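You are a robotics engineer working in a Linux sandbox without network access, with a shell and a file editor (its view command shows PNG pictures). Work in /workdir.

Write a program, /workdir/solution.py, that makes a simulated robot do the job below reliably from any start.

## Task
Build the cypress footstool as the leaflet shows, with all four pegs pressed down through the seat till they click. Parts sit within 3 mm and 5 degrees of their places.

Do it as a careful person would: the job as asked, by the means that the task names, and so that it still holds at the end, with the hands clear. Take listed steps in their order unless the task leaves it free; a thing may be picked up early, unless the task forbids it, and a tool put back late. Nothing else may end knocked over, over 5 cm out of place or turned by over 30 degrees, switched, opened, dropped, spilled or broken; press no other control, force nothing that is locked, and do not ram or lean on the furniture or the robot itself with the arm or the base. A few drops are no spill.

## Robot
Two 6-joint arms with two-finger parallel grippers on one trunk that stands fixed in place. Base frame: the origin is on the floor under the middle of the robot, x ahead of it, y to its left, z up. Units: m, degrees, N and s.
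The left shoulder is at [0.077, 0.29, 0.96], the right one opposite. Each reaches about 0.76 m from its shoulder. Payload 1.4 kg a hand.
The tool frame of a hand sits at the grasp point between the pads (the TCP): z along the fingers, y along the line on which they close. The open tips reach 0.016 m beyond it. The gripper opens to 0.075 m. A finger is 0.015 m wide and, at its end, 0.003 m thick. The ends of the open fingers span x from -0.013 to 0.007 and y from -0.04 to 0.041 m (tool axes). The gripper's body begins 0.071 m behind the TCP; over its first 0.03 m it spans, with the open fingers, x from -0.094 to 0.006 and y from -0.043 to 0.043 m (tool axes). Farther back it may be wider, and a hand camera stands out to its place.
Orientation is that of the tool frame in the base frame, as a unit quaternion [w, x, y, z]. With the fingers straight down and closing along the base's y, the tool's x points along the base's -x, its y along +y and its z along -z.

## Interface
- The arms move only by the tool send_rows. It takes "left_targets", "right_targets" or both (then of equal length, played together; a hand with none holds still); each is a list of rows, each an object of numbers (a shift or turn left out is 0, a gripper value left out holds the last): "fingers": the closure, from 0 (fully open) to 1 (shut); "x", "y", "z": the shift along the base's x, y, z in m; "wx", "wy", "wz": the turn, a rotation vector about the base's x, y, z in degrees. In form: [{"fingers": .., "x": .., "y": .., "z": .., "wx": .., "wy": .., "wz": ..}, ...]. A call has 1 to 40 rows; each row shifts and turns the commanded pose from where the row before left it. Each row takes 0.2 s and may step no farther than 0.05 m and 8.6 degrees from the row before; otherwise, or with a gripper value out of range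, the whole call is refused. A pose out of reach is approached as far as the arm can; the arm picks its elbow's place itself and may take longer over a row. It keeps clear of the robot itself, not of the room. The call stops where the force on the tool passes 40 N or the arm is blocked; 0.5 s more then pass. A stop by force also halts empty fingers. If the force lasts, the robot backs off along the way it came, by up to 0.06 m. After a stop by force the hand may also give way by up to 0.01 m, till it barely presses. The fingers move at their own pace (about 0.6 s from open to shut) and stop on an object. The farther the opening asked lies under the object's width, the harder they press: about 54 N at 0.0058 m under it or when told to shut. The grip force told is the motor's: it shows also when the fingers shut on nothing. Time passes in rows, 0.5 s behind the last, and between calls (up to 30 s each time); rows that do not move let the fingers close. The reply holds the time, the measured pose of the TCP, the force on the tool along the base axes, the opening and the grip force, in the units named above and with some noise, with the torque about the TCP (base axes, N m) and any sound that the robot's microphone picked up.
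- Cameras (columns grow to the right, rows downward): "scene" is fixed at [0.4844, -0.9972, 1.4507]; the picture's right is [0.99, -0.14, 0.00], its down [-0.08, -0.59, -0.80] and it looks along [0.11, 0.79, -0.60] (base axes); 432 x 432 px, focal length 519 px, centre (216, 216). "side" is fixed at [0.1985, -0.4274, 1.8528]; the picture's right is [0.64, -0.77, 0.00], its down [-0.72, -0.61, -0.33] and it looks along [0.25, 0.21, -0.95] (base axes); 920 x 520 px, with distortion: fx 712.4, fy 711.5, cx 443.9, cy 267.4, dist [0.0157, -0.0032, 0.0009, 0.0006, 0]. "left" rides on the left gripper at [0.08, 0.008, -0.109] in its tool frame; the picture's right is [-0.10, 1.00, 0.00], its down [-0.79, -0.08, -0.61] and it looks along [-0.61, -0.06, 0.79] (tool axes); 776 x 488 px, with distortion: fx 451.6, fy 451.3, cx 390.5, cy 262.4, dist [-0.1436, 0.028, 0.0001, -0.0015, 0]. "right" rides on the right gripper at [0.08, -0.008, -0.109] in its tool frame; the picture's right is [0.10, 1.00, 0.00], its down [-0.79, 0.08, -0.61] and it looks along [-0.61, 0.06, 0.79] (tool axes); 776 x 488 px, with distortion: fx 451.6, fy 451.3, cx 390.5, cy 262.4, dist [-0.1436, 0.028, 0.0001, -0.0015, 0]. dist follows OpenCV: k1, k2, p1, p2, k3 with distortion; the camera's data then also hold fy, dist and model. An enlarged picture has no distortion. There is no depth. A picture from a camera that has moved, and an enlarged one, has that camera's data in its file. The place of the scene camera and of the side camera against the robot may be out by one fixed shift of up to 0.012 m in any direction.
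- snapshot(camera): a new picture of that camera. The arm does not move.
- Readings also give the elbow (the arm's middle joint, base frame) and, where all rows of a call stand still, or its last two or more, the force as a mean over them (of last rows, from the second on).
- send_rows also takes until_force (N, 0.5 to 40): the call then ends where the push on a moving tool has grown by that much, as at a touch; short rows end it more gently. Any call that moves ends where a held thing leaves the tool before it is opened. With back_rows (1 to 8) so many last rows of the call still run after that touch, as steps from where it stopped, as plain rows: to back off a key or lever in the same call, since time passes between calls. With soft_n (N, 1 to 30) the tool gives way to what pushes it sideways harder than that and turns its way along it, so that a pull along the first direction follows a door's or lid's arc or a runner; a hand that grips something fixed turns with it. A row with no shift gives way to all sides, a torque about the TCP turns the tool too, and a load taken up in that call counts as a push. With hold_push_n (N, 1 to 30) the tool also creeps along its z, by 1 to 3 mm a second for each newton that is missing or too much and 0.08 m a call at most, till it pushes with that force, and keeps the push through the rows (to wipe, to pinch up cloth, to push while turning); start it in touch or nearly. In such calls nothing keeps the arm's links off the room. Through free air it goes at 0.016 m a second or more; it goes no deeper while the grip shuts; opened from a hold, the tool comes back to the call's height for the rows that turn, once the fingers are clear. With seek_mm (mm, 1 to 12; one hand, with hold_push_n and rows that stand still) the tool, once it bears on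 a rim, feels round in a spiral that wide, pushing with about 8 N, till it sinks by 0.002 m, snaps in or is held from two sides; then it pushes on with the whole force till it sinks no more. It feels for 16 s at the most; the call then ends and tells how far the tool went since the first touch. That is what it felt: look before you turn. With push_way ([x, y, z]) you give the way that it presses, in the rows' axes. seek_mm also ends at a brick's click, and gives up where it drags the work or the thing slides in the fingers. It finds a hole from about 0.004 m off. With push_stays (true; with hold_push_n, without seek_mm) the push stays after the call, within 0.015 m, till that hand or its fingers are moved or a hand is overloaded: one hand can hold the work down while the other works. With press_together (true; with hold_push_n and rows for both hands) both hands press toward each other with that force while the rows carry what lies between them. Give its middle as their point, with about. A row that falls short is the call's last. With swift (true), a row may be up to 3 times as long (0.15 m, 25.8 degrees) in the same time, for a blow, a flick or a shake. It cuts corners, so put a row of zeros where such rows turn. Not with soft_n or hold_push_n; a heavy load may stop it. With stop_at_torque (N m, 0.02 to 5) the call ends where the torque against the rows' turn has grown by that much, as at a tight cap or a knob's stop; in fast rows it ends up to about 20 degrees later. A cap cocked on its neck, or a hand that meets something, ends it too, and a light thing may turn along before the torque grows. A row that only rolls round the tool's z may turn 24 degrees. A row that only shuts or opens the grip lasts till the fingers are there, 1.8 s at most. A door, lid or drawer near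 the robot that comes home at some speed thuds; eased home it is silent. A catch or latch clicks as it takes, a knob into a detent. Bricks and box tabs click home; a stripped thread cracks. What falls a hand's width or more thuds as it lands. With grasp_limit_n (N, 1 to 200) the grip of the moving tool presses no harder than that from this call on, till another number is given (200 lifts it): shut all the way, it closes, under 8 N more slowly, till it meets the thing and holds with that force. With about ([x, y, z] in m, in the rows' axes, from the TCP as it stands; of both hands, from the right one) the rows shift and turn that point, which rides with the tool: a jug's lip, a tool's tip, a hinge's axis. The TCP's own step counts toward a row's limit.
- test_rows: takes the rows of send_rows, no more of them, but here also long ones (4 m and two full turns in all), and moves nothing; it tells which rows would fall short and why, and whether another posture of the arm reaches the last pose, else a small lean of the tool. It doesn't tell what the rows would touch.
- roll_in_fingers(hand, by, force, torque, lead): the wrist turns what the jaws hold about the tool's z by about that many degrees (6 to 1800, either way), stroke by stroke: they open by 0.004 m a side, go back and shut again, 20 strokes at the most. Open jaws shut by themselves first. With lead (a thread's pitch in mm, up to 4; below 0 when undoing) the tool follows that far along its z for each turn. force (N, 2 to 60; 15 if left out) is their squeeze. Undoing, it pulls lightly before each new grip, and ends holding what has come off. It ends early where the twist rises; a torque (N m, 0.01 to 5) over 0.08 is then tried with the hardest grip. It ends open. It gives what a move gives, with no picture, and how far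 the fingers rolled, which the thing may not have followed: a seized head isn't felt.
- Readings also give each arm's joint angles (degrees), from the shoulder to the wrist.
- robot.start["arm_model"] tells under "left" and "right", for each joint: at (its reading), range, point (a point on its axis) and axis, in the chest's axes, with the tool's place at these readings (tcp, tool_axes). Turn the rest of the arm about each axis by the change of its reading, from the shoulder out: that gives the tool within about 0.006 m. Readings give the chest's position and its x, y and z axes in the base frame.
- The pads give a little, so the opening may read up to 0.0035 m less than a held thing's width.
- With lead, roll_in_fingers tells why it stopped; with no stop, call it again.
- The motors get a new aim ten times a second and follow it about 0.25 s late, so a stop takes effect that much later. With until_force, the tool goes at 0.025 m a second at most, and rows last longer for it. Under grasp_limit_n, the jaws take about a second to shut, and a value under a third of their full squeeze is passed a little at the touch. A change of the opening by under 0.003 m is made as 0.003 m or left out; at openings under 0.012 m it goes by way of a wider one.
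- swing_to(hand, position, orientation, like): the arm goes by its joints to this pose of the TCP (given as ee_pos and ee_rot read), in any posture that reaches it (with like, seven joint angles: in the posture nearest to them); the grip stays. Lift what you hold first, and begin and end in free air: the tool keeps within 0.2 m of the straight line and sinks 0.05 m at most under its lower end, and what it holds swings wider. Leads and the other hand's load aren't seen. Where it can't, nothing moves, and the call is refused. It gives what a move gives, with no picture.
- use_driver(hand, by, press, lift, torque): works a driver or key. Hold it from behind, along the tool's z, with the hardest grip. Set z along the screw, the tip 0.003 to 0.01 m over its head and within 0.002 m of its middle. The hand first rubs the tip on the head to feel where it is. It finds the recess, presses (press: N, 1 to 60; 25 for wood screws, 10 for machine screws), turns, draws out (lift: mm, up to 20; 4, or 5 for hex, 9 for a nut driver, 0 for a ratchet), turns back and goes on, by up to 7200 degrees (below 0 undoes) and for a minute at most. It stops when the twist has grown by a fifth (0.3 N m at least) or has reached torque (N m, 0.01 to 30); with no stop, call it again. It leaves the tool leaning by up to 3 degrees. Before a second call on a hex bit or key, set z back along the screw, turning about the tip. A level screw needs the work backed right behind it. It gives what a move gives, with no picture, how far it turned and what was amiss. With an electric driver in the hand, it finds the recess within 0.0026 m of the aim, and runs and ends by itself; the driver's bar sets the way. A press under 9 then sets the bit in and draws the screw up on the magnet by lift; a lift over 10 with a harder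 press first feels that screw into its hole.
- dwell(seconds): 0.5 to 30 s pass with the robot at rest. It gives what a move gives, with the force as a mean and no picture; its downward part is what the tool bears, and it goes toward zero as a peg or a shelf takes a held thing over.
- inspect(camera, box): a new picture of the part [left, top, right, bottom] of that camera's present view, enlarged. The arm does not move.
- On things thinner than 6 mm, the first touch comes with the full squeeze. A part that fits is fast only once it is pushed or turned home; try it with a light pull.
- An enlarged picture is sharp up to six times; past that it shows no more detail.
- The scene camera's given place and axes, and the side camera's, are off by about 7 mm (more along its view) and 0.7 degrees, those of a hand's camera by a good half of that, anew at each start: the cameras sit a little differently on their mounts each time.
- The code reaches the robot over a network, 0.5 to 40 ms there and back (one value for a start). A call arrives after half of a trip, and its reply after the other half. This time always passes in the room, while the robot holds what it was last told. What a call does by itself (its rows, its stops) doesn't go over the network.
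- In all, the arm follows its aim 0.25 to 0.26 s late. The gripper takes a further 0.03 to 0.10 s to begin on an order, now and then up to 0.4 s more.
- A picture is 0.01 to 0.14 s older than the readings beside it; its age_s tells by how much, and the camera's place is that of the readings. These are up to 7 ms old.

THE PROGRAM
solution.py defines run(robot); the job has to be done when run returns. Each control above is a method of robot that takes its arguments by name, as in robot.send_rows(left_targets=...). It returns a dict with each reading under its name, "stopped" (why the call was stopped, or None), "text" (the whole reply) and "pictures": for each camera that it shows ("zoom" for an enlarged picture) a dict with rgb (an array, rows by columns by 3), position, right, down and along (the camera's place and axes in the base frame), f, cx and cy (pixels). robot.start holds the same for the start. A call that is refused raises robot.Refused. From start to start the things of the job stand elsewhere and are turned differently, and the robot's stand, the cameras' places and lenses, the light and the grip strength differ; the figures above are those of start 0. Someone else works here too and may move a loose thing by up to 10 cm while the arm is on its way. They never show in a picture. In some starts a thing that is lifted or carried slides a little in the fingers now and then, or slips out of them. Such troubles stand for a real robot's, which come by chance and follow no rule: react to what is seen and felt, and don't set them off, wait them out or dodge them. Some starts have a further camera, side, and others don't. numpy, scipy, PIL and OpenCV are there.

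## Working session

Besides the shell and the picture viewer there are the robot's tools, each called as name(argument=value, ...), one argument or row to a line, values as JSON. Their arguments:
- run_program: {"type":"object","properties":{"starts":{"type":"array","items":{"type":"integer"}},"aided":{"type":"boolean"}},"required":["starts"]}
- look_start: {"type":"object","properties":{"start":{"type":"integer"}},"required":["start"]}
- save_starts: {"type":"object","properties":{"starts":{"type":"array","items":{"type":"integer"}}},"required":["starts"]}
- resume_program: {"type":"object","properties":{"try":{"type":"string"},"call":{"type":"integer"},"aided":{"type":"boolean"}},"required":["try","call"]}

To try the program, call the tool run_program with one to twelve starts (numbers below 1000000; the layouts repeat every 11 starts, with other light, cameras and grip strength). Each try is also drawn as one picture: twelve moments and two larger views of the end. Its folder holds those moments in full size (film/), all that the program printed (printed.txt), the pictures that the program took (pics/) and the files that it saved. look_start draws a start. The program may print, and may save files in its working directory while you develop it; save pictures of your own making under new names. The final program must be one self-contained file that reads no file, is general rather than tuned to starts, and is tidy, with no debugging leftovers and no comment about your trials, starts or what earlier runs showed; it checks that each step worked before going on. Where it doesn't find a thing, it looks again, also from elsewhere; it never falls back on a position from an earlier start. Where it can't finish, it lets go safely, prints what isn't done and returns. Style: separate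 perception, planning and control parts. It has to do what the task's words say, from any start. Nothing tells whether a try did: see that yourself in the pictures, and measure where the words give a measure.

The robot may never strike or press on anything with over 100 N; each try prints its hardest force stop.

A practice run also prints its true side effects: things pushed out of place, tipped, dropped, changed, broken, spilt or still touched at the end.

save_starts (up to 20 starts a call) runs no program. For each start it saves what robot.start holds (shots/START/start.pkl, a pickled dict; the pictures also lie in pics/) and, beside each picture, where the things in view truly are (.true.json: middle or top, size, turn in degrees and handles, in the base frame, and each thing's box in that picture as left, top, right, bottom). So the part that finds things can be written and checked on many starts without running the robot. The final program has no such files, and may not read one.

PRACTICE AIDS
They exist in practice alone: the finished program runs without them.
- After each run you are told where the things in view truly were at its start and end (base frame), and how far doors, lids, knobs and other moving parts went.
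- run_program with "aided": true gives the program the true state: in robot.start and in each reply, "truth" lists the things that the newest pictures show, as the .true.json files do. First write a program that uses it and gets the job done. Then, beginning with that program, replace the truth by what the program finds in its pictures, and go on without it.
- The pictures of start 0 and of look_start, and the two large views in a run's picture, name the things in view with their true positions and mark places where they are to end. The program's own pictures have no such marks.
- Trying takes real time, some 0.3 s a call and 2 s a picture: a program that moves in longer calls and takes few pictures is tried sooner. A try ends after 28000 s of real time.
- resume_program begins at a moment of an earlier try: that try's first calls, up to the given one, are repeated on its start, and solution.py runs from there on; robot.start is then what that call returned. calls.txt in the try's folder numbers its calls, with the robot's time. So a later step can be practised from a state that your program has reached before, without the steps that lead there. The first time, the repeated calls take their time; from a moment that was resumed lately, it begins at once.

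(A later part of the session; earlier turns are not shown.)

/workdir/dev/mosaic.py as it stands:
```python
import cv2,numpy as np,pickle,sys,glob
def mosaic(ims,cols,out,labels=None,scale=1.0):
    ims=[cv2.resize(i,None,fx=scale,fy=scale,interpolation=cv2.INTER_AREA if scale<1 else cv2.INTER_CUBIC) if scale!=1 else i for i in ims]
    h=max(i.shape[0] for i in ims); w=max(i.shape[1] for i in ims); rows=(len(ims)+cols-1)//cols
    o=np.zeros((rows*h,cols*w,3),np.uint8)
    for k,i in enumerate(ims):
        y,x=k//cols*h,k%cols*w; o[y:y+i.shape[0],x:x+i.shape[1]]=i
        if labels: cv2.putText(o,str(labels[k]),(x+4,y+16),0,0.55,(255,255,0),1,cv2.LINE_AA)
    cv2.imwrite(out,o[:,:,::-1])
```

```bash
cd /workdir; cat src/g2_moves.py
```

```text
# ======================================================================================
# Planning, second part: where to build, and which hand takes what where.
# A layout maps bodies to poses; a site is the pose of the finished stool.
# ======================================================================================

HALF_TURN = pose(turn(Z, 180))
LEG_PLACES = [shift(x=side * LEG_SPAN / 2) for side in (-1, 1)]
RAIL_PLACE = shift(z=LEG_HIGH - LEG_NOTCH_DEEP - RAIL_NOTCH_DEEP)
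SEAT_PLACE = shift(z=LEG_HIGH - GROOVE_DEEP)
HOLE_PLACES = [SEAT_PLACE @ shift(*hole) for hole in seat_holes()]
STOOL = Shape([[(-SEAT_LONG / 2, -SEAT_WIDE / 2, 0), (SEAT_LONG / 2, SEAT_WIDE / 2, SEAT_PLACE[2, 3] + SEAT_THICK)]])

PEG_STARTED = 0.011  # how deep a peg is put into its hole before it is let go
PEG_POSES = np.array([upright(0, 0, PEG_LONG / 2 - PEG_STARTED, yaw) @ pose(turn(X, flip)) for yaw in range(0, 360, 15) for flip in (0, 180)])
LIFT = 0.022
RISE = {LEG: LIFT, RAIL: 0.064, SEAT: 0.02, PEG: 0.028}  # how far above its place in the stool a part is first brought
LEAST_CLEARANCE, EASY_CLEARANCE = 0.001, 0.012
HAND_OVER = 1.2  # the cost of putting a thing down and taking it again


@dataclass
class Step:
    """A part that still has to go into the stool, with the places (in the stool's frame) that would do."""

    body: Body
    places: list

    def goals(self, site):
        """Pairs of a place's number and a pose of the part there."""
        ways = PEG_POSES if self.body.shape is PEG else [np.eye(4), HALF_TURN]
        return [(k, site @ place @ way) for k, place in enumerate(self.places) for way in ways]


@dataclass
class Move:
    """One arm takes a body to a goal: into the stool if place is given, else to a spot on the table."""

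    arm: Arm
    body: Body
    grip: Grip
    goal: np.ndarray
    cost: float
    place: np.ndarray = None


@dataclass
class Drag:
    """One arm hooks its shut fingers into a slot of the seat and draws it over the table."""

    arm: Arm
    body: Body
    hook: np.ndarray  # the tool in the seat's frame
    pull: np.ndarray  # in the seat's frame
    goal: np.ndarray
    cost: float


@dataclass
class Press:
    """One arm pushes a peg home with its shut fingers."""

    arm: Arm
    body: Body
    rotation: np.ndarray
    tip: np.ndarray  # the point of the tool that bears on the peg


class NoPlan(Exception):
    pass


def standing(layout, *without):
    return [(body.shape, where) for body, where in layout.items() if body not in without]


def crowding(clearance):
    return np.inf if clearance < LEAST_CLEARANCE else 0.5 * max(0.0, 1 - clearance / EASY_CLEARANCE)


@cache
def grip_tables(shape):
    grips = GRIPS[shape]
    return (np.array([grip.tool for grip in grips]), np.array([grip.hover(np.eye(4)) for grip in grips]),
            np.array([grip.cost for grip in grips]))


def grip_reach(arm, shape, poses, rise):
    """For each pose of a part and each grip, the cost of reaching it there, over it and lifted."""
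    tools, hovers, _ = grip_tables(shape)
    poses = np.asarray(poses)
    costs = np.full((len(poses), len(tools)), np.inf)
    at, grip = np.nonzero(poses[:, 2, :3] @ tools[:, :3, 2].T < -0.6)
    worst = np.zeros(len(at))
    for frames, lift in ((tools, rise), (hovers, 0.0), (tools, 0.0)):
        reached = poses[at] @ frames[grip]
        reached[:, 2, 3] += lift
        worst = np.maximum(worst, reach_costs(arm, reached))
        at, grip, worst = (column[np.isfinite(worst)] for column in (at, grip, worst))
    costs[at, grip] = worst
    return costs


def grip_crowding(grip, where, obstacles):
    return crowding(hand_clearance([where @ grip.tool, grip.hover(where)], grip.opening, obstacles))


def cheapest(costs, extra, tries=60):
    """The index and sum for which costs plus a slowly computed extra is least; (None, infinity) if there is none."""
    best, least = None, np.inf
    for flat in np.argsort(costs, axis=None)[:tries]:
        index = np.unravel_index(flat, costs.shape)
        if costs[index] >= least:
            break
        total = costs[index] + extra(*index)
        if total < least:
            best, least = index, total
    return best, least


def footprints(shape, poses):
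    """Points over the outline of a part, on the table, for each of its poses."""
    shares = np.linspace(0, 1, 12)[:, None]
    corners = shape.corners[[0, 2, 6, 4, 0] if shape is not PEG else [0, 1, 3, 2, 0]]
    points = spread_over(np.asarray(poses), np.vstack([a + shares * (b - a) for a, b in zip(corners, corners[1:])]))
    points[..., 2] = TABLE + 0.004
    return points


def floor_gaps(shape, poses, obstacles):
    """How far a part at each pose stands from the nearest of the obstacles."""
    poses = np.asarray(poses)
    gaps = clearances(footprints(shape, poses), obstacles).min(1)
    for other, where in obstacles:
        if other is PEG:
            local = np.einsum("nij,ni->nj", poses[:, :3, :3], where[:3, 3] - poses[:, :3, 3])
            gaps[((local > shape.low - 0.01) & (local < shape.high + 0.01)).all(1)] = 0
    return gaps


class Planner:
    def __init__(self, arms, table):
        self.arms, self.table = arms, table
        self.spots = {}

    def choose_site(self, layout, parts):
        """The site that needs the fewest and easiest moves, and the legs in the order in which to place them."""
        legs, rail, seat, pegs = parts
        grid = itertools.product(np.arange(0.3, 0.58, 0.02), np.arange(-0.4, 0.41, 0.025), range(0, 180, 15))
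        sites = [upright(x, y, TABLE, yaw) for x, y, yaw in grid]
        sites += [layout[leg] @ place for leg in legs if layout[leg][2, 2] > 0.99 for place in LEG_PLACES]
        sites = np.array(sites)
        fixtures = [(body.shape, where) for body, where in layout.items() if body.shape not in GRIPS]
        sites = sites[self.table.holds(footprints(STOOL, sites), 0.005) & (floor_gaps(STOOL, sites, fixtures) > 0.015)]
        ranked = self._rank(layout, parts, sites)
        outcomes = []
        for site, order in ranked[:30]:
            steps = [Step(leg, [place]) for leg, place in order] + [Step(rail, [RAIL_PLACE]), Step(seat, [SEAT_PLACE])]
            steps = [step for step in steps if not is_at(layout[step.body], site @ step.places[0], 0.001, 0.5)]
            try:
                moves = list(self.plan(layout, site, steps + [Step(peg, HOLE_PLACES) for peg in pegs]))
            except NoPlan:
                continue
            outcomes.append((sum(move.cost for move in moves), site, order))
            if len(outcomes) == 5:
                break
        if not outcomes:
            raise NoPlan("there is no place to build that the arms can serve")
        return min(outcomes, key=lambda outcome: outcome[0])[1:]

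    def _rank(self, layout, parts, sites):
        """Sites that differ from each other, with the legs' places, by a rough cost that looks at reach alone."""
        legs, rail, seat, pegs = parts
        holes = np.stack([[grip_reach(arm, PEG, (sites[:, None] @ hole @ PEG_POSES[::2]).reshape(-1, 4, 4), RISE[PEG])
                           .reshape(len(sites), -1).min(1) for arm in self.arms] for hole in HOLE_PLACES])
        served = np.isfinite(holes.min(1)).all(0)
        sites, holes = sites[served], holes[..., served]
        if len(sites) == 0:
            return []
        takes = [[self._taking(arm, layout, peg, slanted=True).min() for arm in self.arms] for peg in pegs]
        takes = np.minimum(takes, HAND_OVER + 0.2)
        costs = np.min([sum((holes[k] + take[:, None]).min(0) for k, take in zip(order, takes))
                        for order in itertools.permutations(range(4), len(pegs))], 0)

        def rough(body, place):
            takes = np.array([self._taking(arm, layout, body) for arm in self.arms])
            puts = np.array([np.minimum(*[grip_reach(arm, body.shape, sites @ place @ way, RISE[body.shape])
                                          for way in (np.eye(4), HALF_TURN)]) for arm in self.arms])
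            puts = puts + grip_tables(body.shape)[2]
            cost = np.minimum((puts + takes[:, None]).min((0, 2)), puts.min((0, 2)) + min(takes.min(), 1.0) + HAND_OVER) + 1
            return np.where([is_at(layout[body], site @ place, 0.001, 0.5) for site in sites] if body in legs else False, 0, cost)

        by_leg = np.array([[rough(leg, place) for place in LEG_PLACES] for leg in legs])
        pairings = np.array([by_leg[0, 0] + by_leg[1, 1], by_leg[0, 1] + by_leg[1, 0]])
        costs += pairings.min(0) + rough(rail, RAIL_PLACE) + rough(seat, SEAT_PLACE)
        for body in [rail, seat, *pegs]:
            costs += HAND_OVER * (floor_gaps(STOOL, sites, [(body.shape, layout[body])]) < 0.015)
        ranked = []
        for k in np.argsort(costs):
            if not np.isfinite(costs[k]) or len(ranked) == 30:
                break
            if all(norm(sites[k, :2, 3] - site[:2, 3]) > 0.035 or abs(wrap(yaw_of(sites[k]) - yaw_of(site), 180)) > 20 for site, _ in ranked):
                order = list(zip(legs, LEG_PLACES[::-1] if pairings[:, k].argmin() else LEG_PLACES))
                ranked.append((sites[k], sorted(order, key=lambda pair: norm((layout[pair[0]] - sites[k] @ pair[1])[:2, 3]))))
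        return ranked

    def plan(self, layout, site, steps):
        """Yields the moves that finish the stool: first those that make room, then the steps in their order."""
        layout, steps = dict(layout), list(steps)
        for k, step in enumerate(steps):
            if self._in_the_way(layout, site, step.body, steps[:k]):
                yield from self._done(layout, self._set_aside(layout, site, step, steps[:k]))
        while steps:
            choices = steps if steps[0].body.shape is PEG else steps[:1]
            step, move = min(((step, self._direct(layout, site, step)) for step in choices), key=lambda pair: pair[1].cost if pair[1] else np.inf)
            if move is None or move.cost > 1.4 + HAND_OVER:
                detour = self._detour(layout, site, step, [], move.cost if move else np.inf)
                if detour:
                    yield from self._done(layout, detour)
                    move = self._direct(layout, site, step)
            if move is None:
                raise NoPlan(f"no hand can bring the {NAMES[step.body.shape]} to its place")
            yield from self._done(layout, [move])
            steps = [Step(other.body, [place for place in other.places if place is not move.place]) for other in steps if other is not step]

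    def plan_press(self, layout, peg, hole):
        """The most upright way to press a peg home."""
        options = []
        for arm, facing, lean in itertools.product(self.arms, range(0, 360, 15), (0, 10, 20, 30, -15)):
            rotation, tip = pointing(facing, lean), np.array([0.006 * np.sign(lean), 0, FINGER_REACH])
            tools = np.array([pose(rotation, carry(hole, Z * height) - rotation @ tip) for height in (0.0, PEG_LONG + 0.01)])
            cost = reach_costs(arm, tools).max() + abs(lean) / 40 + np.nansum(np.abs(arm.solve(tools[1]) - arm.joints)) / 600
            options.append((cost, tools, Press(arm, peg, rotation, tip)))
        obstacles = standing(layout, peg)
        best, _ = cheapest(np.array([option[0] for option in options]),
                           lambda k: crowding(hand_clearance(raised(options[k][1], 0.016), 0.0, obstacles)))
        if best is None:
            raise NoPlan("no hand can press a peg home")
        return options[best[0]][2]

    @staticmethod
    def _done(layout, moves):
        for move in moves:
            yield move
            layout[move.body] = move.goal

    @staticmethod
    def _built(site, steps):
        """The parts that these steps will have added to the stool."""
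        return [(step.body.shape, site @ step.places[0]) for step in steps if step.body.shape is not PEG]

    def _in_the_way(self, layout, site, body, earlier):
        """Whether a body lies where earlier steps put their parts, or could not be taken once they have."""
        built = self._built(site, earlier)
        if not built:
            return False
        shadows = [(shape, pose(where[:3, :3], (*where[:2, 3], TABLE))) for shape, where in built]
        if floor_gaps(body.shape, [layout[body]], shadows)[0] < 0.008:
            return True
        later = {other: where for other, where in layout.items() if other.shape not in GRIPS or other is body}
        return all(np.isinf(self._taking(arm, later, body, built)).all() for arm in self.arms) and \
            any(np.isfinite(self._taking(arm, later, body)).any() for arm in self.arms)

    def _taking(self, arm, layout, body, more=(), slanted=False):
        """For each grip, the cost of taking a body from where it is."""
        grips, where = GRIPS[body.shape], layout[body]
        costs = grip_reach(arm, body.shape, [where], LIFT)[0]
        obstacles = standing(layout, body) + list(more)
        for k in np.flatnonzero(np.isfinite(costs)):
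            upends = abs(grips[k].tool[2, 2]) > 0.6
            costs[k] += grip_crowding(grips[k], where, obstacles) if upends or not slanted else np.inf
        return costs

    def _direct(self, layout, site, step):
        """The best move that takes a part straight into the stool, if there is one."""
        body, grips = step.body, GRIPS[step.body.shape]
        numbers, goals = zip(*step.goals(site))
        obstacles = standing(layout, body)
        puts = np.array([grip_reach(arm, body.shape, goals, RISE[body.shape]) for arm in self.arms])
        takes = np.array([self._taking(arm, layout, body) if np.isfinite(put).any() else put[0] for arm, put in zip(self.arms, puts)])
        costs = puts + takes[:, None] + grip_tables(body.shape)[2] + 1
        best, cost = cheapest(costs, lambda _, goal, grip: grip_crowding(grips[grip], goals[goal], obstacles))
        return best and Move(self.arms[best[0]], body, grips[best[2]], goals[best[1]], cost, step.places[numbers[best[1]]])

    def _set_aside(self, layout, site, step, earlier):
        moves = self._detour(layout, site, step, self._built(site, earlier), np.inf)
        if not moves:
            raise NoPlan(f"the {NAMES[step.body.shape]} cannot be moved out of the way")
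        return moves

    def _spots(self, shape):
        """Poses on the table at which a part may be put down, and what each grip costs each arm there."""
        if shape not in self.spots:
            grid = itertools.product(np.arange(0.28, 0.62, 0.025), np.arange(-0.45, 0.46, 0.03), range(0, 360, 20))
            spots = np.array([lying_peg(x, y, yaw) if shape is PEG else upright(x, y, TABLE, yaw) for x, y, yaw in grid])
            spots = spots[self.table.holds(footprints(shape, spots), 0.03 if shape is PEG else 0.01)]
            self.spots[shape] = spots, np.array([grip_reach(arm, shape, spots, LIFT) for arm in self.arms])
        return self.spots[shape]

    def _detour(self, layout, site, step, built, limit):
        """Moves that leave a part where a hand can take it straight into the stool, once these parts are built."""
        body, grips = step.body, GRIPS[step.body.shape]
        grip_costs = grip_tables(body.shape)[2]
        takes = np.array([self._taking(arm, layout, body) for arm in self.arms]) + grip_costs / 2
        if body.shape is SEAT and np.isinf(takes).all():
            return self._draw_near(layout, site, step, built)
        goals = [goal for _, goal in step.goals(site)]
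        puts = np.array([grip_reach(arm, body.shape, goals, RISE[body.shape]).min(0) for arm in self.arms]) + grip_costs
        spots, reach = self._spots(body.shape)
        others = standing(layout, body)
        usable = np.flatnonzero(np.isfinite(reach + takes[:, None]).any((0, 2)) & np.isfinite(reach + puts[:, None]).any((0, 2)))
        gaps = floor_gaps(body.shape, spots[usable], others + [(STOOL, site)])
        spots, reach, gaps = spots[usable[gaps > 0.015]], reach[:, usable[gaps > 0.015]], gaps[gaps > 0.015]
        downs, ups = reach + takes[:, None], 2 * reach + puts[:, None]
        for options, obstacles in ((ups, others + built), (downs, others)):
            spot, grip = np.nonzero(np.isfinite(options).any(0))
            blocked = clearances(spread_over(spots[spot] @ grip_tables(body.shape)[0][grip], HAND_CORNERS), obstacles).min(1) < 0.012
            options[:, spot[blocked], grip[blocked]] = np.inf
        costs = downs.min((0, 2)) + ups.min((0, 2)) + 12 * np.maximum(0.045 - gaps, 0)
        costs += 0.5 * np.linalg.norm(spots[:, :2, 3] - layout[body][:2, 3], axis=1)
        chosen = {}

        def crowding_at(spot):
            extra = 0
            for options, obstacles, weight in ((ups, others + built, 2), (downs, others, 1)):
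                chosen[spot], cost = cheapest(options[:, spot], lambda _, k: weight * grip_crowding(grips[k], spots[spot], obstacles), 6)
                extra += cost - options[:, spot].min()
                if np.isinf(extra):
                    break
            return extra

        best, cost = cheapest(costs, crowding_at, 40)
        if best is None or cost + HAND_OVER + 1 >= limit:
            return []
        arm, grip = chosen[best[0]]
        return [Move(self.arms[arm], body, grips[grip], spots[best[0]], HAND_OVER + downs[arm, best[0], grip])]

    def _draw_near(self, layout, site, step, built):
        """Moves that drag the seat to where it can be gripped, after taking away the pegs that lie in its way."""
        seat, where = step.body, layout[step.body]
        options = []
        for arm, (hook, way) in itertools.product(self.arms, seat_hooks()):
            for length in (0.06, 0.09, 0.12, 0.15):
                goal = where @ shift(*way * length)
                tools = np.array([where @ hook, shift(z=0.03) @ where @ hook, goal @ hook, shift(z=0.03) @ goal @ hook])
                options.append((reach_costs(arm, tools).max() + 3 * length - hook[2, 2], arm, hook, way * length, goal))
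        for cost, arm, hook, pull, goal in sorted((option for option in options if np.isfinite(option[0])), key=lambda option: option[0]):
            if (grip_reach(arm, SEAT, [goal], LIFT)[0] + grip_tables(SEAT)[2]).min() > 0.75:
                continue
            swept = [(SEAT, between(where, goal, share)) for share in (0.35, 0.7, 1.0)]
            blocking = [body for body in layout if body is not seat and floor_gaps(body.shape, [layout[body]], swept)[0] < 0.006]
            if any(body.shape is not PEG for body in blocking) or floor_gaps(SEAT, [goal], built)[0] < 0.02:
                continue
            if hand_clearance([where @ hook, goal @ hook], 0.0, standing(layout, seat)) < EASY_CLEARANCE:
                continue
            moves, cleared = [], dict(layout)
            for peg in blocking:
                cleared.update({Body(SEAT, there): there for _, there in swept})
                moves += self._detour(cleared, site, Step(peg, HOLE_PLACES), [(STOOL, site)], np.inf)
                cleared.update({move.body: move.goal for move in moves})
            if len(moves) == len(blocking):
                return moves + [Drag(arm, seat, hook, pull, goal, cost)]
        return []


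@cache
def seat_hooks():
    """Poses of shut fingers in a slot of the seat, each with a way in which they can draw it."""
    hooks = []
    skin, room = hand_skin(0.0)
    slants = [(lean, 0) for lean in (0, 15, 30, 40)] + [(0, side * roll) for roll in (15, 30, 40) for side in (-1, 1)]
    for side, facing, (lean, roll) in itertools.product((-1, 1), range(0, 360, 30), slants):
        rotation = pointing(facing, lean, roll)
        tips = skin @ rotation.T
        tips = tips[tips[:, 2] < tips[:, 2].min() + 0.015]
        middle = (tips.min(0) + tips.max(0)) / 2
        for x, way in ((0.0, side * Y), (-0.02, -X), (0.02, X)):
            hook = pose(rotation, (x - middle[0], side * (SLOT_INNER + SLOT_OUTER) / 2 - middle[1], SEAT_THICK - 0.012 - tips[:, 2].min()))
            if rotation[:, 2] @ way < 0.1 and (clearances(carry(hook, skin), [(SEAT, np.eye(4))]) >= room).all():
                hooks.append((hook, way))
    return hooks


def is_at(where, wanted, metres, degrees):
    """Whether a board is this near to a pose, either way round."""
    if norm(where[:3, 3] - wanted[:3, 3]) > metres:
        return False
    return min(distance(where, wanted)[1], distance(where, wanted @ HALF_TURN)[1]) <= degrees
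```

```bash
cd /workdir; cat src/i_skills.py src/j_job.py src/z_main.py dev/debug.py dev/off.py dev/plan1.py dev/build.py dev/edit.py
```

```text
# ======================================================================================
# Control, second part: what a hand does with a part.
# ======================================================================================

TOUCH = 8  # N
POISED = {LEG: 0.003, RAIL: 0.034, SEAT: 0.008, PEG: PEG_STARTED + 0.004}  # heights over a part's place for the last look


def squared_to_pads(shape, in_hand, grip):
    """Where a part lies in the hand once the pads have shut on it."""
    if shape is PEG and grip.width == PEG_THICK:
        rotation = aligning(in_hand[:3, 2], in_hand[:3, 2] * [1, 0, 1])
    else:
        normal = in_hand[:3, :3] @ grip.tool[:3, 1] if shape is not PEG else in_hand[:3, 2]
        rotation = aligning(normal, Y * np.sign(normal[1]))
    squared = pose(rotation) @ in_hand
    squared[1, 3] = 0
    return squared


def around(point, reach):
    return point + reach * np.vstack([np.eye(3), -np.eye(3)])


class Hands:
    def __init__(self, robot, arms, eyes):
        self.arms, self.eyes, self.mover = arms, eyes, Mover(robot)

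    def other(self, arm):
        return self.arms[arm is self.arms[0]]

    def travel(self, arm, joints, opening=None):
        obstacles = [(body.shape, body.pose) for body in self.eyes.solids() if body is not arm.load] + arm_obstacles(self.other(arm))
        way = find_way(arm, joints, obstacles, max(arm.opening, opening or 0)) if joint_room(joints) > -5 else None
        if way is None:
            raise Mishap(f"the {arm.hand} arm finds no free way")
        self.mover.follow(arm, way, opening)

    def park(self, arm, target, watched, busy=()):
        """Takes an arm to where it sees a target and hides none of the watched points from the fixed cameras."""
        lines = [(camera.pose[:3, 3], point) for camera in self.eyes.fixed for point in watched]
        joints = choose_lookout(arm, target, lines, busy)
        if np.abs(joints - arm.joints).max() > 6:
            self.travel(arm, joints, FULL_OPENING)

    def look(self, arm, focus, close=None, watchers=2):
        """Looks at some bodies with a hand's own camera, and with others too if close gives points to enlarge."""
        views = [self.eyes.view(self.eyes.on_hand[arm])]
        if close is not None:
            views += self.eyes.close_views(arm, focus, close, watchers)
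        supports = self.eyes.track(views, focus)
        for body in focus:
            if supports.get(body, (0, 0))[0] < SEEN:
                raise Mishap(f"the {NAMES[body.shape]} is not where it was expected")

    def approach(self, arm, tool, opening=None):
        """Travels to a true pose, or over it by as much as the arm's height may be in doubt there."""
        margin = 2.5 * arm.height_doubt(np.nan_to_num(arm.solve(tool))) - 0.008
        options = arm.solve([raised(tool, height) for height in np.linspace(max(margin, 0), 0, 4)])
        self.travel(arm, options[np.minimum(joint_room(options), LEAST_ROOM).argmax()], opening)

    def take(self, arm, body, grip):
        self.approach(arm, grip.hover(body.pose), grip.opening)
        self.eyes.unsure(body, RELEASED)
        self.look(arm, [body])
        self.mover.settle(arm, grip.hover(body.pose), 0.002)
        self.mover.settle(arm, raised(body.pose @ grip.tool, 0.005), 0.0015)
        self.look(arm, [body])
        if body.shape is PEG:
            self.mover.settle(arm, raised(body.pose @ grip.tool, 0.002), 0.0008)
            self.mover.lower(arm, 0.005, TOUCH)
        else:
            self.mover.settle(arm, body.pose @ grip.tool, 0.0008)
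        self.mover.set_opening(arm, 0.0)
        if abs(arm.opening - grip.width + 0.001) > 0.004:
            raise Mishap(f"the fingers did not shut on the {NAMES[body.shape]}")
        arm.load, arm.in_hand = body, squared_to_pads(body.shape, inverse(arm.tool.pose) @ body.pose, grip)
        self.mover.settle(arm, raised(arm.tool.pose, 0.003 + (LIFT if body.on_table else RISE[body.shape])), 0.003)

    def steer(self, arm, wanted, within, tries=4):
        """Moves the load to a pose."""
        self.mover.settle(arm, wanted @ inverse(arm.in_hand), within, carry(arm.in_hand, arm.load.shape.corners), tries)

    def line_up(self, arm, aim, height, focus, close):
        """Brings the load to a height over the pose that aim gives, looking and correcting till it is seen there."""
        for _ in range(4):
            self.steer(arm, raised(aim(), height), 0.001)
            self.eyes.unsure(arm.load, SURVEYED)
            self.look(arm, focus, close)
            if miss(arm.load.pose, raised(aim(), height), arm.load.shape.corners) < 0.002:
                return
        raise Mishap(f"the {NAMES[arm.load.shape]} could not be lined up")

    def set_down(self, arm, goal):
        """Lowers the load till it rests."""
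        drop = arm.load.pose[2, 3] - goal[2, 3]
        if drop > 0.008:
            self.mover.lower(arm, drop - 0.004, TOUCH, 0.002)
        self.mover.lower(arm, min(arm.load.pose[2, 3] - goal[2, 3], 0.008) + 0.004, TOUCH)

    def let_go(self, arm, grip):
        body, arm.load = arm.load, None
        self.mover.set_opening(arm, grip.opening)
        body.on_table = body.corners[:, 2].min() < TABLE + 0.01
        self.eyes.unsure(body, RELEASED)
        self.mover.settle(arm, arm.tool.pose @ shift(z=-grip.back_off), 0.005)

    def bring(self, arm, wanted):
        self.approach(arm, wanted @ inverse(arm.in_hand))
        self.eyes.unsure(arm.load, RELEASED)

    def put_down(self, arm, grip, goal):
        body = arm.load
        self.bring(arm, raised(goal, LIFT))
        self.look(arm, [body], np.vstack([body.corners, carry(goal, body.shape.corners)]), 1)
        self.steer(arm, raised(goal, 0.004), 0.0015)
        self.set_down(arm, goal)
        self.let_go(arm, grip)
        self.look(arm, [body])

    def fit_in(self, arm, grip, aim, built):
        """Puts the load into the stool, at the pose that aim gives."""
        body = arm.load
        self.bring(arm, raised(aim(), RISE[body.shape]))
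        if body.shape is PEG:
            focus, close = [body, built[-1]], around(aim()[:3, 3], 0.055)
        else:
            focus = [body, *built[:2]]
            close = np.vstack([carry(aim(), body.shape.corners), *(part.corners for part in focus)])
        self.look(arm, focus, close)
        height = POISED[body.shape]
        self.line_up(arm, aim, height, focus, close)
        if body.shape is LEG:
            self.steer(arm, raised(aim(), 0.001), 0.0006, 12)
        else:
            self.steer(arm, raised(aim(), height - 0.001), 0.0007, 10)
            self.set_down(arm, aim())
        self.look(arm, focus, close)
        self.let_go(arm, grip)
        if body.shape is PEG:
            self.eyes.unsure(body, FRESH)
        self.look(arm, focus, close)

    def press(self, move, hole, seat):
        arm, peg = move.arm, move.body

        def over_peg(height):
            return pose(move.rotation, carry(hole(), Z * (PEG_LONG - peg_depth(peg, hole()) + height)) - move.rotation @ move.tip)

        close = around(hole()[:3, 3], 0.055)
        self.approach(arm, over_peg(0.02), 0.0)
        self.look(arm, [seat], close, 1)
        rise = PEG_LONG - peg_depth(peg, hole())
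        self.mover.settle(arm, over_peg(0.004), 0.0008)
        reply = self.mover.lower(arm, rise + 0.014, 30, 0.0015)
        self.mover.settle(arm, raised(arm.tool.pose, 0.03), 0.004)
        peg.pose = raised(peg.pose, -rise)
        self.look(arm, [seat], close)
# ======================================================================================
# The job.
# ======================================================================================

MOST_MOVES = 40
TABLE_POINTS = [(x, y, TABLE + 0.02) for x in (0.35, 0.5, 0.65) for y in (-0.4, -0.2, 0, 0.2, 0.4)]


class Job:
    def __init__(self, robot):
        self.robot = robot
        self.arms = [Arm(hand, robot.start) for hand in SIDES]
        self.eyes = Eyes(robot, self.arms)
        self.hands = Hands(robot, self.arms, self.eyes)
        self.planner = self.stool = None
        self.pressed = set()

    def wake(self):
        for arm in self.arms:
            if arm.tool.pose[2, 3] < 0.99:
                self.hands.mover.slide(arm, raised(arm.tool.pose, 0.99 - arm.tool.pose[2, 3]), 0.03)
            self.hands.park(arm, np.array([0.47, SIDES[arm.hand] * 0.2, TABLE]), TABLE_POINTS)
        views = [self.eyes.view(camera) for camera in self.eyes.fixed]
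        for camera in self.eyes.on_hand.values():
            picture = self.eyes.picture(camera)
            camera.calibrate([picture, self.robot.start["pictures"][camera.name]])
            views.append(self.eyes.view(camera, picture))
        self.eyes.take_stock(views)
        self.planner = Planner(self.arms, self.eyes.table)
        rail, seat = self.eyes.all(RAIL)[0], self.eyes.all(SEAT)[0]
        site, order = self.planner.choose_site(self.layout(), (self.eyes.all(LEG), rail, seat, self.eyes.all(PEG)))
        self.stool = Stool(site, order, rail, seat)

    def layout(self):
        return {body: body.pose for body in self.eyes.solids()}

    def advance(self):
        """Makes the next move; False if none is left."""
        stool, pegs = self.stool, self.eyes.all(PEG)
        stool.review()
        for k, peg in stool.filling(pegs).items():
            if peg not in self.pressed:
                move = self.planner.plan_press(self.layout(), peg, stool.holes()[k])
                self.hands.park(self.hands.other(move.arm), peg.middle, [peg.middle], [peg.middle])
                self.hands.press(move, lambda: stool.holes()[k], stool.built[-1])
                self.pressed.add(peg)
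                return True
        steps = stool.steps(pegs)
        if not steps:
            return False
        move = next(self.planner.plan(self.layout(), stool.site, steps))
        arm, body = move.arm, move.body
        middle = carry(move.goal, body.shape.middle)
        self.hands.park(self.hands.other(arm), middle, [middle], [body.middle, middle])
        self.hands.take(arm, body, move.grip)
        if move.place is None or not stool.built:
            self.hands.put_down(arm, move.grip, move.goal)
        else:
            in_stool = inverse(stool.site) @ move.goal
            self.hands.fit_in(arm, move.grip, lambda: stool.frame(body.shape) @ in_stool, stool.built)
        return True

    def finish(self):
        while self.advance():
            pass
def run(robot):
    job = Job(robot)
    job.wake()
    job.finish()
# ---- development harness: logs, checkpoints; never part of the final program
import pickle, io, os, time, traceback
SHARED = dict(LEG=LEG, RAIL=RAIL, SEAT=SEAT, BLOCK=BLOCK, PEG=PEG, STOOL=STOOL)
class Dbg: call = 0; job = None; log = None; truth = None; clock = 0; shot = {}
def say(*a):
    if Dbg.log: print(*a, file=Dbg.log, flush=True)
    else: print(*a)
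def f_(v, k=1, d=1): return '[' + ' '.join('%.*f' % (d, x * k) for x in v) + ']'
def fp(T): return '%s y%.1f t%.1f' % (f_(T[:3, 3], 1000), yaw_of(T), angle_between(T[:3, 2], Z))
def plain(o, memo):
    """Object graph -> plain data, so that it loads under changed code."""
    if isinstance(o, Spy): return ('robot',)
    for k, v in SHARED.items():
        if o is v: return ('shape', k)
    if isinstance(o, Planner): return ('planner',)
    if isinstance(o, (list, set, tuple)): return (type(o).__name__, [plain(x, memo) for x in o])
    if isinstance(o, dict): return ('dict', [(plain(k, memo), plain(v, memo)) for k, v in o.items()])
    if globals().get(type(o).__name__) is type(o) and hasattr(o, '__dict__'):
        if id(o) in memo: return ('ref', id(o))
        memo[id(o)] = o
        return ('obj', id(o), type(o).__name__, [(k, plain(v, memo)) for k, v in vars(o).items()])
    return ('val', o)
def unplain(p, robot, memo):
    k = p[0]
    if k == 'robot': return robot
    if k == 'shape': return SHARED[p[1]]
    if k == 'planner': return None
    if k in ('list', 'set', 'tuple'): return {'list': list, 'set': set, 'tuple': tuple}[k](unplain(x, robot, memo) for x in p[1])
    if k == 'dict': return {unplain(a, robot, memo): unplain(b, robot, memo) for a, b in p[1]}
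    if k == 'ref': return memo[p[1]]
    if k == 'obj':
        o = memo[p[1]] = object.__new__(globals()[p[2]])
        for name, v in p[3]: setattr(o, name, unplain(v, robot, memo))
        return o
    return p[1]
def save_state(name, extra=None):
    os.makedirs('ck', exist_ok=True)
    pickle.dump(plain((Dbg.job, extra), {}), open('ck/%s.pkl' % name, 'wb'))
def load_state(path, robot):
    job, extra = unplain(pickle.load(open(path, 'rb')), robot, {})
    if job.eyes.table is not None: job.planner = Planner(job.arms, job.eyes.table)
    return job, extra
class Spy:
    def __init__(s, robot): s._r = robot; s.start = robot.start; s.Refused = robot.Refused
    def __getattr__(s, name):
        def call(**kw):
            r = getattr(s._r, name)(**kw); Dbg.call += 1; Dbg.clock = r.get('clock', Dbg.clock)
            if 'truth' in r and r['pictures']: Dbg.truth = r['truth']
            for p in r['pictures'].values(): p['call'] = Dbg.call
            if name in ('snapshot', 'inspect'): return r
            hand = next((h for h in SIDES if h + '_targets' in kw), None); line = '%d %.0fs %s' % (Dbg.call, Dbg.clock, name)
            if hand:
                rows = kw[hand + '_targets']; tot = np.array([[w.get(k, 0) for k in ('x', 'y', 'z', 'wx', 'wy', 'wz')] for w in rows]).sum(0)
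                arm = next(a for a in Dbg.job.arms if a.hand == hand); now = np.array(r[hand + '_ee_pos'])
                line = '%d %.0fs %s n%d cmd%s %.1fd got%s F%s w%.1f g%.0f %s' % (Dbg.call, Dbg.clock, hand[0], len(rows), f_(tot[:3], 1000), norm(tot[3:]), f_(now - arm.reading[:3, 3], 1000),
                        f_(r[hand + '_contact_force'], 1, 0), r[hand + '_width'] * 1000, r[hand + '_finger_force'], {k: v for k, v in kw.items() if 'targets' not in k} or '')
            known = ('clock', 'left_', 'right_', 'chest ', 'truth', 'left joints', 'right joints')
            more = [l for l in r['text'].splitlines() if not l.startswith(known + ('stopped',))]
            say('  ', line, 'STOP ' + str(r['stopped']).replace('the force on the tool changed by as much as was asked; the commanded pose now lies on the row\'s line, as far along as the tool got', 'touch')[8:] if r['stopped'] else '', ' | '.join(more)[:300], [k for k in r if not k.startswith(known) and k not in ('stopped', 'text', 'pictures')] or '')
            return r
        return call
def truth_error(body):
    best = None
    for t in Dbg.truth or []:
        if NAMES[body.shape] in t['name']:
            d = body.middle - t['centre']
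            if best is None or norm(d) < norm(best[0]): best = d, t
    return best
_view, _track = Eyes.view, Eyes.track
def view(self, camera, picture=None):
    picture = picture or self.picture(camera); v = _view(self, camera, picture); v.call = picture.get('call'); return v
def track(self, views, focus=(), *more, **kw):
    if Dbg.log: save_state('look%d' % Dbg.call, ([(v.camera, v.call) for v in views], list(focus), more, kw))
    before = {b: b.pose for b in self.bodies}; tools = [a.tool.pose for a in self.arms]; sig = {a: np.sqrt(np.diag(a.tool_doubt())[:3]) for a in self.arms}; t0 = time.process_time()
    out = _track(self, views, focus, *more, **kw)
    text = []
    for b, (share, n) in out.items():
        if b not in focus and share > 0.7: continue
        d, a = difference(before[b], b.pose)
        text.append('%s%s %.2f/%d' % (NAMES[b.shape][0].upper() if b in focus else NAMES[b.shape][0], '*' * any(x.load is b for x in self.arms), share, n) + (' d%s %.1f' % (f_(d, 1000), norm(a)) if b in focus and len(focus) < 4 and norm(d) > 3e-4 else ''))
    say(' look', Dbg.call, ''.join(v.camera.name[0] if v.camera.arm else v.camera.name[1] for v in views), '%.1fs' % (time.process_time() - t0), ' '.join(text), 'tool',
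        *['%s%s %.1f s%s' % (a.hand[0], f_(difference(t, a.tool.pose)[0], 1000), distance(t, a.tool.pose)[1], f_(sig[a], 1000, 0)) for a, t in zip(self.arms, tools) if distance(t, a.tool.pose)[0] > 5e-4])
    return out
Eyes.view, Eyes.track = view, track
def traced(cls, name, describe=lambda *a, **k: ''):
    inner = getattr(cls, name)
    def outer(self, *a, **k):
        say(name, *[x.hand if isinstance(x, Arm) else NAMES[x.shape] + ' ' + fp(x.pose) if isinstance(x, Body) else '' for x in a], describe(self, *a, **k))
        return inner(self, *a, **k)
    setattr(cls, name, outer)
for _n in ('park', 'take', 'let_go', 'put_down', 'fit_in', 'press', 'drag', 'recover'):
    if hasattr(Hands, _n): traced(Hands, _n)
_advance = Job.advance
def advance(self):
    save_state('move%d' % Dbg.call); s = self.stool
    if s:
        s.review(); back = inverse(s.site)
        say('== advance at call', Dbg.call, '%.0fs' % Dbg.clock, 'site', fp(s.site), 'built', len(s.built), *[NAMES[b.shape] + fp(inverse(p) @ back @ facing_like(b.pose, s.site)) for b, p in s.boards if norm(b.pose[:3, 3] - (s.site @ p)[:3, 3]) < 0.02],
            {k: round(peg_depth(p, s.holes()[k]) * 1000, 1) for k, p in s.filling(self.eyes.all(PEG)).items()} or '')
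    if Dbg.call >= globals().get('LAST_CALL', 1e9) or (s and len(s.built) >= globals().get('LAST_BUILT', 9)): raise SystemExit
    return _advance(self)
Job.advance = advance
_init = Job.__init__
def init(self, robot): Dbg.job = self; _init(self, robot)
Job.__init__ = init
_run = run
def run(robot):
    Dbg.log = open('log.txt', 'w'); spy = Spy(robot); Dbg.call = 0
    try:
        if 'RESUME' in globals():
            Dbg.call = int(RESUME.rstrip('.pkl').split('move')[-1]); job, _ = load_state(RESUME, spy); Dbg.job = job
            globals().get('resumed', Job.finish)(job)
        else: _run(spy)
    except SystemExit: pass
    except Exception:
        say(traceback.format_exc()); print(traceback.format_exc()[-400:])
    print('calls', Dbg.call, 'clock', Dbg.clock)
"""Offline access to a run's checkpoints and pictures."""
from lib import *
def run(robot): pass
exec(compile(open('/workdir/dev/debug.py').read(),'debug.py','exec'),globals())
def pic(d,call):
    files=sorted((f for f in glob.glob(f'{d}/pics/*.json') if 'true' not in f and not f.split('/')[-1].startswith('000')),key=lambda f:int(f.split('/')[-1].split('_')[0]))
    calls=[int(l.split()[0]) for l in open(d+'/calls.txt') if l.split()[-1] in('snapshot','inspect')]
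    f=files[calls.index(call)-len(calls)]; p=json.load(open(f)); p['rgb']=cv2.imread(f[:-5]+'.png')[:,:,::-1].copy(); p['call']=call; return p
def rundir(s): 
    a,b=s.split(':'); return '/workdir/runs/%03d_start%s'%(int(a),b)
def looks(d): return sorted(int(f.split('look')[-1][:-4]) for f in glob.glob(d+'/ck/look*.pkl'))
def load_look(d,call):
    job,(vs,focus,more,kw)=load_state(f'{d}/ck/look{call}.pkl',None); Dbg.job=job; Dbg.call=call
    return job,[job.eyes.view(c,pic(d,k)) for c,k in vs],focus,more,kw
def drawn(view,bodies,width=None):
    im=view.rgb.copy(); im[view.usable==0]=(im[view.usable==0]*0.6+np.array([0,0,50])).astype(np.uint8)
    for b in bodies:
        s=sight(view,b,bodies)
        if s is None: continue
        find_edges(s,3*max(1,s.coarseness/1.2)); e=s.errors()
        for p,r,ee in zip(s.pixels,s.rising,e):
            col=(0,0,255) if r==0 else (0,220,0) if abs(ee)<s.coarseness else (255,0,0)
            cv2.circle(im,tuple(np.rint(p*16).astype(int).tolist()),30,col,-1,cv2.LINE_AA,4)
    return im if width is None else cv2.resize(im,None,fx=width/im.shape[1],fy=width/im.shape[1],interpolation=cv2.INTER_AREA)
if __name__=='__main__':
    d=rundir(sys.argv[1]); ims=[]; labels=[]
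    for c in sys.argv[2:]:
        job,views,focus,more,kw=load_look(d,int(c)); job.eyes.track(views,focus,*more,**kw)
        for v in views:
            im=drawn(v,job.eyes.bodies); k=min(int(os.environ.get('W',640))/im.shape[1],int(os.environ.get('W',640))*0.63/im.shape[0])
            ims.append(cv2.resize(im,None,fx=k,fy=k,interpolation=cv2.INTER_AREA)); labels.append('%s %s'%(v.call,v.camera.name))
    mosaic(ims,int(os.environ.get('C',2)),'/workdir/view/m1.png',labels)
from det1 import *
SH={v:k for k,v in NAMES.items()}
def world_of(i):
    W=pickle.load(open(f'/workdir/dev/world{i}.pkl','rb')); lay={}
    for n,T in W['bodies']: lay[Body(SH[n],T)]=T
    if W['leaflet']: lay[Body(Shape(W['leaflet'][0]),W['leaflet'][1])]=W['leaflet'][1]
    S=pickle.load(open(f'/workdir/shots/{i}/start.pkl','rb')); arms=[Arm(h,S) for h in SIDES]
    for a,e in zip(arms,W['errors']): a.errors=e
    return lay,arms,Table(*W['table'])
def draw(lay,moves,site):
    im=np.full((300,560,3),255,np.uint8)
    def px(p): return (int((0.7-p[1])/0.0025),int((0.9-p[0])/0.0025))
    def poly(sh,T,c): cv2.polylines(im,[np.array([px(q) for q in footprints(sh,[T])[0]])],True,c,1)
    for b,T in lay.items(): poly(b.shape,T,(0,0,0))
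    poly(STOOL,site,(0,160,0))
    cur=dict(lay)
    for m in moves:
        c=(255,0,0) if m.arm.hand=='left' else (0,0,255)
        poly(m.body.shape,m.goal,c); cv2.arrowedLine(im,px(cur[m.body][:3,3]),px(m.goal[:3,3]),c,1,tipLength=0.05); cur[m.body]=m.goal
    return im
def describe(m):
    if isinstance(m,Drag): return '%s drag %.1f'%(m.arm.hand[0],m.cost)
    up=Z if m.body.shape is not PEG else -X
    return '%s %s%s(%d,%.1f)'%(m.arm.hand[0],NAMES[m.body.shape],'' if m.place is not None else '*',round(math.degrees(math.asin(-m.grip.tool[:3,0]@up))),m.cost)
if __name__=='__main__':
  ims=[]
  for i in (map(int,sys.argv[1:]) if len(sys.argv)>1 else range(11)):
    lay,arms,table=world_of(i); P=Planner(arms,table)
    of=lambda sh:[b for b in lay if b.shape is sh]
    parts=(of(LEG),of(RAIL)[0],of(SEAT)[0],of(PEG)); t0=time.time()
    try: site,order=P.choose_site(lay,parts)
    except NoPlan as e: print(i,e,time.time()-t0); continue
    t1=time.time()
    steps=[Step(l,[p]) for l,p in order if not is_at(lay[l],site@p,0.001,0.5)]+[Step(parts[1],[RAIL_PLACE]),Step(parts[2],[SEAT_PLACE])]+[Step(p,HOLE_PLACES) for p in parts[3]]
    moves=list(P.plan(lay,site,steps))
    print(i,fmt(site)[:-10],'%.1f+%.1fs'%(t1-t0,time.time()-t1),len(moves),'%.1f'%sum(m.cost for m in moves),' '.join(map(describe,moves)))
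    ims.append(draw(lay,moves,site))
  mosaic(ims,3,'view/m%s.png'%os.environ.get('M','1'),range(len(ims)),1.0)
"""python dev/build.py [debug-file ...]: concatenates src into solution.py"""
import glob,sys
text=''.join(open(f).read().rstrip()+'\n\n\n' for f in sorted(glob.glob('/workdir/src/[a-z]*.py')))
for f in sys.argv[1:]: text+=(open(f).read().rstrip() if f.endswith('.py') else f)+'\n\n\n'
open('/workdir/solution.py','w').write(text.rstrip()+'\n'); print(len(text.splitlines()),'lines')
def sub(f,a,b,n=1):
    f='/workdir/'+f; s=open(f).read(); assert s.count(a)>=1,(f,a); open(f,'w').write(s.replace(a,b) if n==0 else s.replace(a,b,n))
def cut(f,a,b,new):
    """replace from the start of a up to the start of b (None: the end)"""
    f='/workdir/'+f; s=open(f).read(); i=s.index(a); j=len(s) if b is None else s.index(b,i+1); open(f,'w').write(s[:i]+new+s[j:])
```

View /workdir/start0/pics/000_side.png

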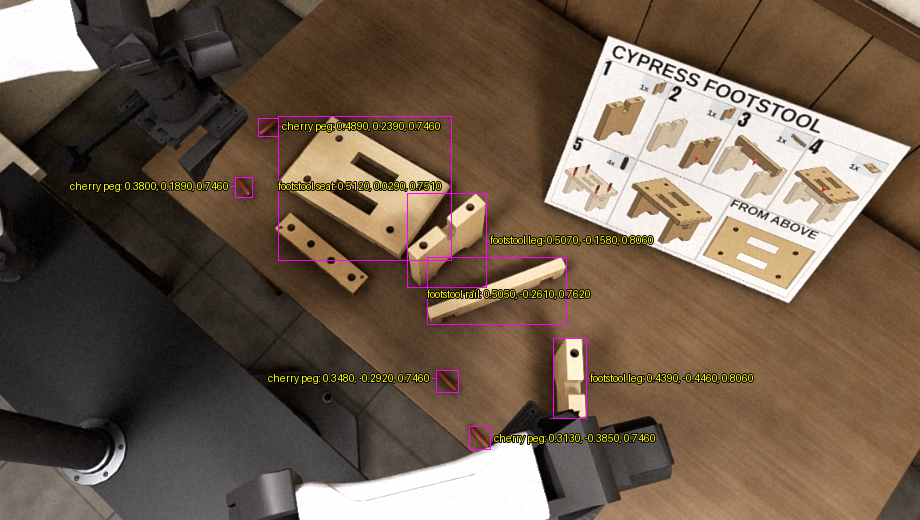

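```bash
cd /workdir; ls runs; cat dev/lib.py dev/back.py; tail -32 runs/008_start10/log.txt | cut -c1-260; echo; tail -30 runs/008_start6/log.txt | cut -c1-300
```

```text
002_start0
003_start0
004_start0
005_start0
005_start1
005_start10
005_start16
005_start2
005_start3
005_start4
005_start5
005_start6
005_start7
005_start8
005_start9
006_start10
006_start2
006_start6
006_start7
007_start10
008_start10
008_start2
008_start6
008_start7
009_start10
009_start6
import sys,glob,pickle,json,time,os
sys.path.insert(0,'/workdir/dev')
for _f in sorted(glob.glob('/workdir/src/[a-y]*.py')):
    exec(compile(open(_f).read(),_f,'exec'),globals())
from mosaic import mosaic
np.set_printoptions(precision=4,suppress=True,linewidth=170)
def overlay(fit,view,scale=1):
    im=view.rgb.copy(); im[view.usable==0]=(im[view.usable==0]*0.6+np.array([0,0,50])).astype(np.uint8)
    if scale!=1: im=cv2.resize(im,None,fx=scale,fy=scale,interpolation=cv2.INTER_CUBIC)
    for s in fit.sightings:
        if s.view is view:
            px=view.project(carry(s.body.pose,s.points))[0]; e=s.errors()
            for p,r,ee in zip(px,s.rising,e):
                col=(0,0,255) if r==0 else (0,200,0) if abs(ee)<0.9 else (255,0,0)
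                cv2.circle(im,tuple(np.rint(((p+.5)*scale-.5)*16).astype(int).tolist()),24,col,-1,cv2.LINE_AA,4)
    return im
def T_read(r,h): return pose(Rotation.from_quat(r[h+'_ee_rot'],scalar_first=True).as_matrix(),r[h+'_ee_pos'])
def fmt(T):
    t=angle_between(T[:3,2],Z); return '(%.4f %.4f %.4f yaw %.1f tilt %.1f)'%(*T[:3,3],yaw_of(T),t)
from off import *
Dbg.log=None
def tool_only(job,v):
    arm=v.camera.arm; bodies=[b for b in job.eyes.bodies if b.shape is not PEG]
    fit=Fit([v],[Tie(arm.tool,arm.tool.pose,spread(0.01,2))],job.eyes.bodies); fit.align(v,bodies); fit.refine([v],bodies,(3,2.5)); return arm.tool.pose,fit.support()
out={}
for s in (6,10):
    d=rundir('9:%d'%s); L=looks(d)[1:]; ref={}
    for c in L:
        job,views,*_=load_look(d,c); v=views[0]; arm=v.camera.arm
        if arm.hand not in ref: ref[arm.hand]=[b.pose for b in job.eyes.bodies]
        for b,p in zip(job.eyes.bodies,ref[arm.hand]): b.pose=p
        T,sup=tool_only(job,v); T=T.copy(); T[:3,3]-=arm.errors[12:]*0
        out.setdefault((s,arm.hand),[]).append((arm.joints,solve_joints(arm.hand,T),arm.reading,T))
pickle.dump(out,open('/tmp/back.pkl','wb'))
  File "solution.py", line 2386, in run
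    else: _run(spy)
          ~~~~^^^^^
  File "solution.py", line 2271, in run
    job.finish()
    ~~~~~~~~~~^^
  File "solution.py", line 2264, in finish
    while self.advance():
          ~~~~~~~~~~~~^^
  File "solution.py", line 2374, in advance
    return _advance(self)
  File "solution.py", line 2260, in advance
    self.hands.fit_in(arm, move.grip, lambda: stool.frame(body.shape) @ in_stool, stool.built)
    ~~~~~~~~~~~~~~~~~^^^^^^^^^^^^^^^^^^^^^^^^^^^^^^^^^^^^^^^^^^^^^^^^^^^^^^^^^^^^^^^^^^^^^^^^^
  File "solution.py", line 2362, in outer
    return inner(self, *a, **k)
  File "solution.py", line 2164, in fit_in
    self.bring(arm, raised(aim(), RISE[body.shape]))
    ~~~~~~~~~~^^^^^^^^^^^^^^^^^^^^^^^^^^^^^^^^^^^^^^
  File "solution.py", line 2149, in bring
    self.approach(arm, wanted @ inverse(arm.in_hand))
    ~~~~~~~~~~~~~^^^^^^^^^^^^^^^^^^^^^^^^^^^^^^^^^^^^
  File "solution.py", line 2100, in approach
    self.travel(arm, options[np.minimum(joint_room(options), LEAST_ROOM).argmax()], opening)
    ~~~~~~~~~~~^^^^^^^^^^^^^^^^^^^^^^^^^^^^^^^^^^^^^^^^^^^^^^^^^^^^^^^^^^^^^^^^^^^^^^^^^^^^^
  File "solution.py", line 2077, in travel
    self.mover.follow(arm, way, opening)
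    ~~~~~~~~~~~~~~~~~^^^^^^^^^^^^^^^^^^^
  File "solution.py", line 2011, in follow
    raise Mishap(f"the {arm.hand} arm did not arrive: {reply['stopped']}")
<run_path>.Mishap: the right arm did not arrive: stopped in row 11 (right hand): the held thing left the tool; the commanded pose is now the measured one


   240 214s l n2 cmd[-6.9 8.7 -11.5] 4.4d got[-0.1 0.0 -0.1] F[0 -1 -1] w31.8 g0   left hand out of reach, approached as far as the arm can: row 1 (row 1: the arm would meet the robot's body; short by 0.009 m and 2.0 degrees) ['left hand out of reach, approached as far as the arm can']
   241 214s l n1 cmd[-4.1 5.2 -6.8] 2.7d got[0.0 0.0 0.0] F[-1 1 0] w31.8 g0   left hand out of reach, approached as far as the arm can: row 1 (row 1: the arm would meet the robot's body; short by 0.01 m and 3.0 degrees) ['left hand out of reach, approached as far as the arm can']
   242 215s l n1 cmd[-4.1 5.2 -6.8] 2.7d got[0.0 0.1 0.0] F[-1 0 1] w31.8 g0   left hand out of reach, approached as far as the arm can: row 1 (row 1: the arm would meet the robot's body; short by 0.009 m and 3.0 degrees) ['left hand out of reach, approached as far as the arm can']
   243 216s l n1 cmd[-4.1 5.2 -6.8] 2.7d got[0.0 0.0 0.0] F[-1 1 1] w31.8 g0   left hand out of reach, approached as far as the arm can: row 1 (row 1: the arm would meet the robot's body; short by 0.01 m and 3.0 degrees) ['left hand out of reach, approached as far as the arm can']
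   244 217s l n4 cmd[24.8 23.5 -39.7] 4.8d got[24.4 23.6 -39.6] F[-1 -1 -1] w31.8 g0    
 look 245 l 1.1s P 0.47/33 d[-0.6 -0.8 0.0] 0.4 p 0.51/29 tool
Traceback (most recent call last):
  File "solution.py", line 2386, in run
    else: _run(spy)
          ~~~~^^^^^
  File "solution.py", line 2271, in run
    job.finish()
    ~~~~~~~~~~^^
  File "solution.py", line 2264, in finish
    while self.advance():
          ~~~~~~~~~~~~^^
  File "solution.py", line 2374, in advance
    return _advance(self)
  File "solution.py", line 2255, in advance
    self.hands.take(arm, body, move.grip)
    ~~~~~~~~~~~~~~~^^^^^^^^^^^^^^^^^^^^^^
  File "solution.py", line 2362, in outer
    return inner(self, *a, **k)
  File "solution.py", line 2108, in take
    self.look(arm, [body])
    ~~~~~~~~~^^^^^^^^^^^^^
  File "solution.py", line 2094, in look
    raise Mishap(f"the {NAMES[body.shape]} is not where it was expected")
<run_path>.Mishap: the peg is not where it was expected
```

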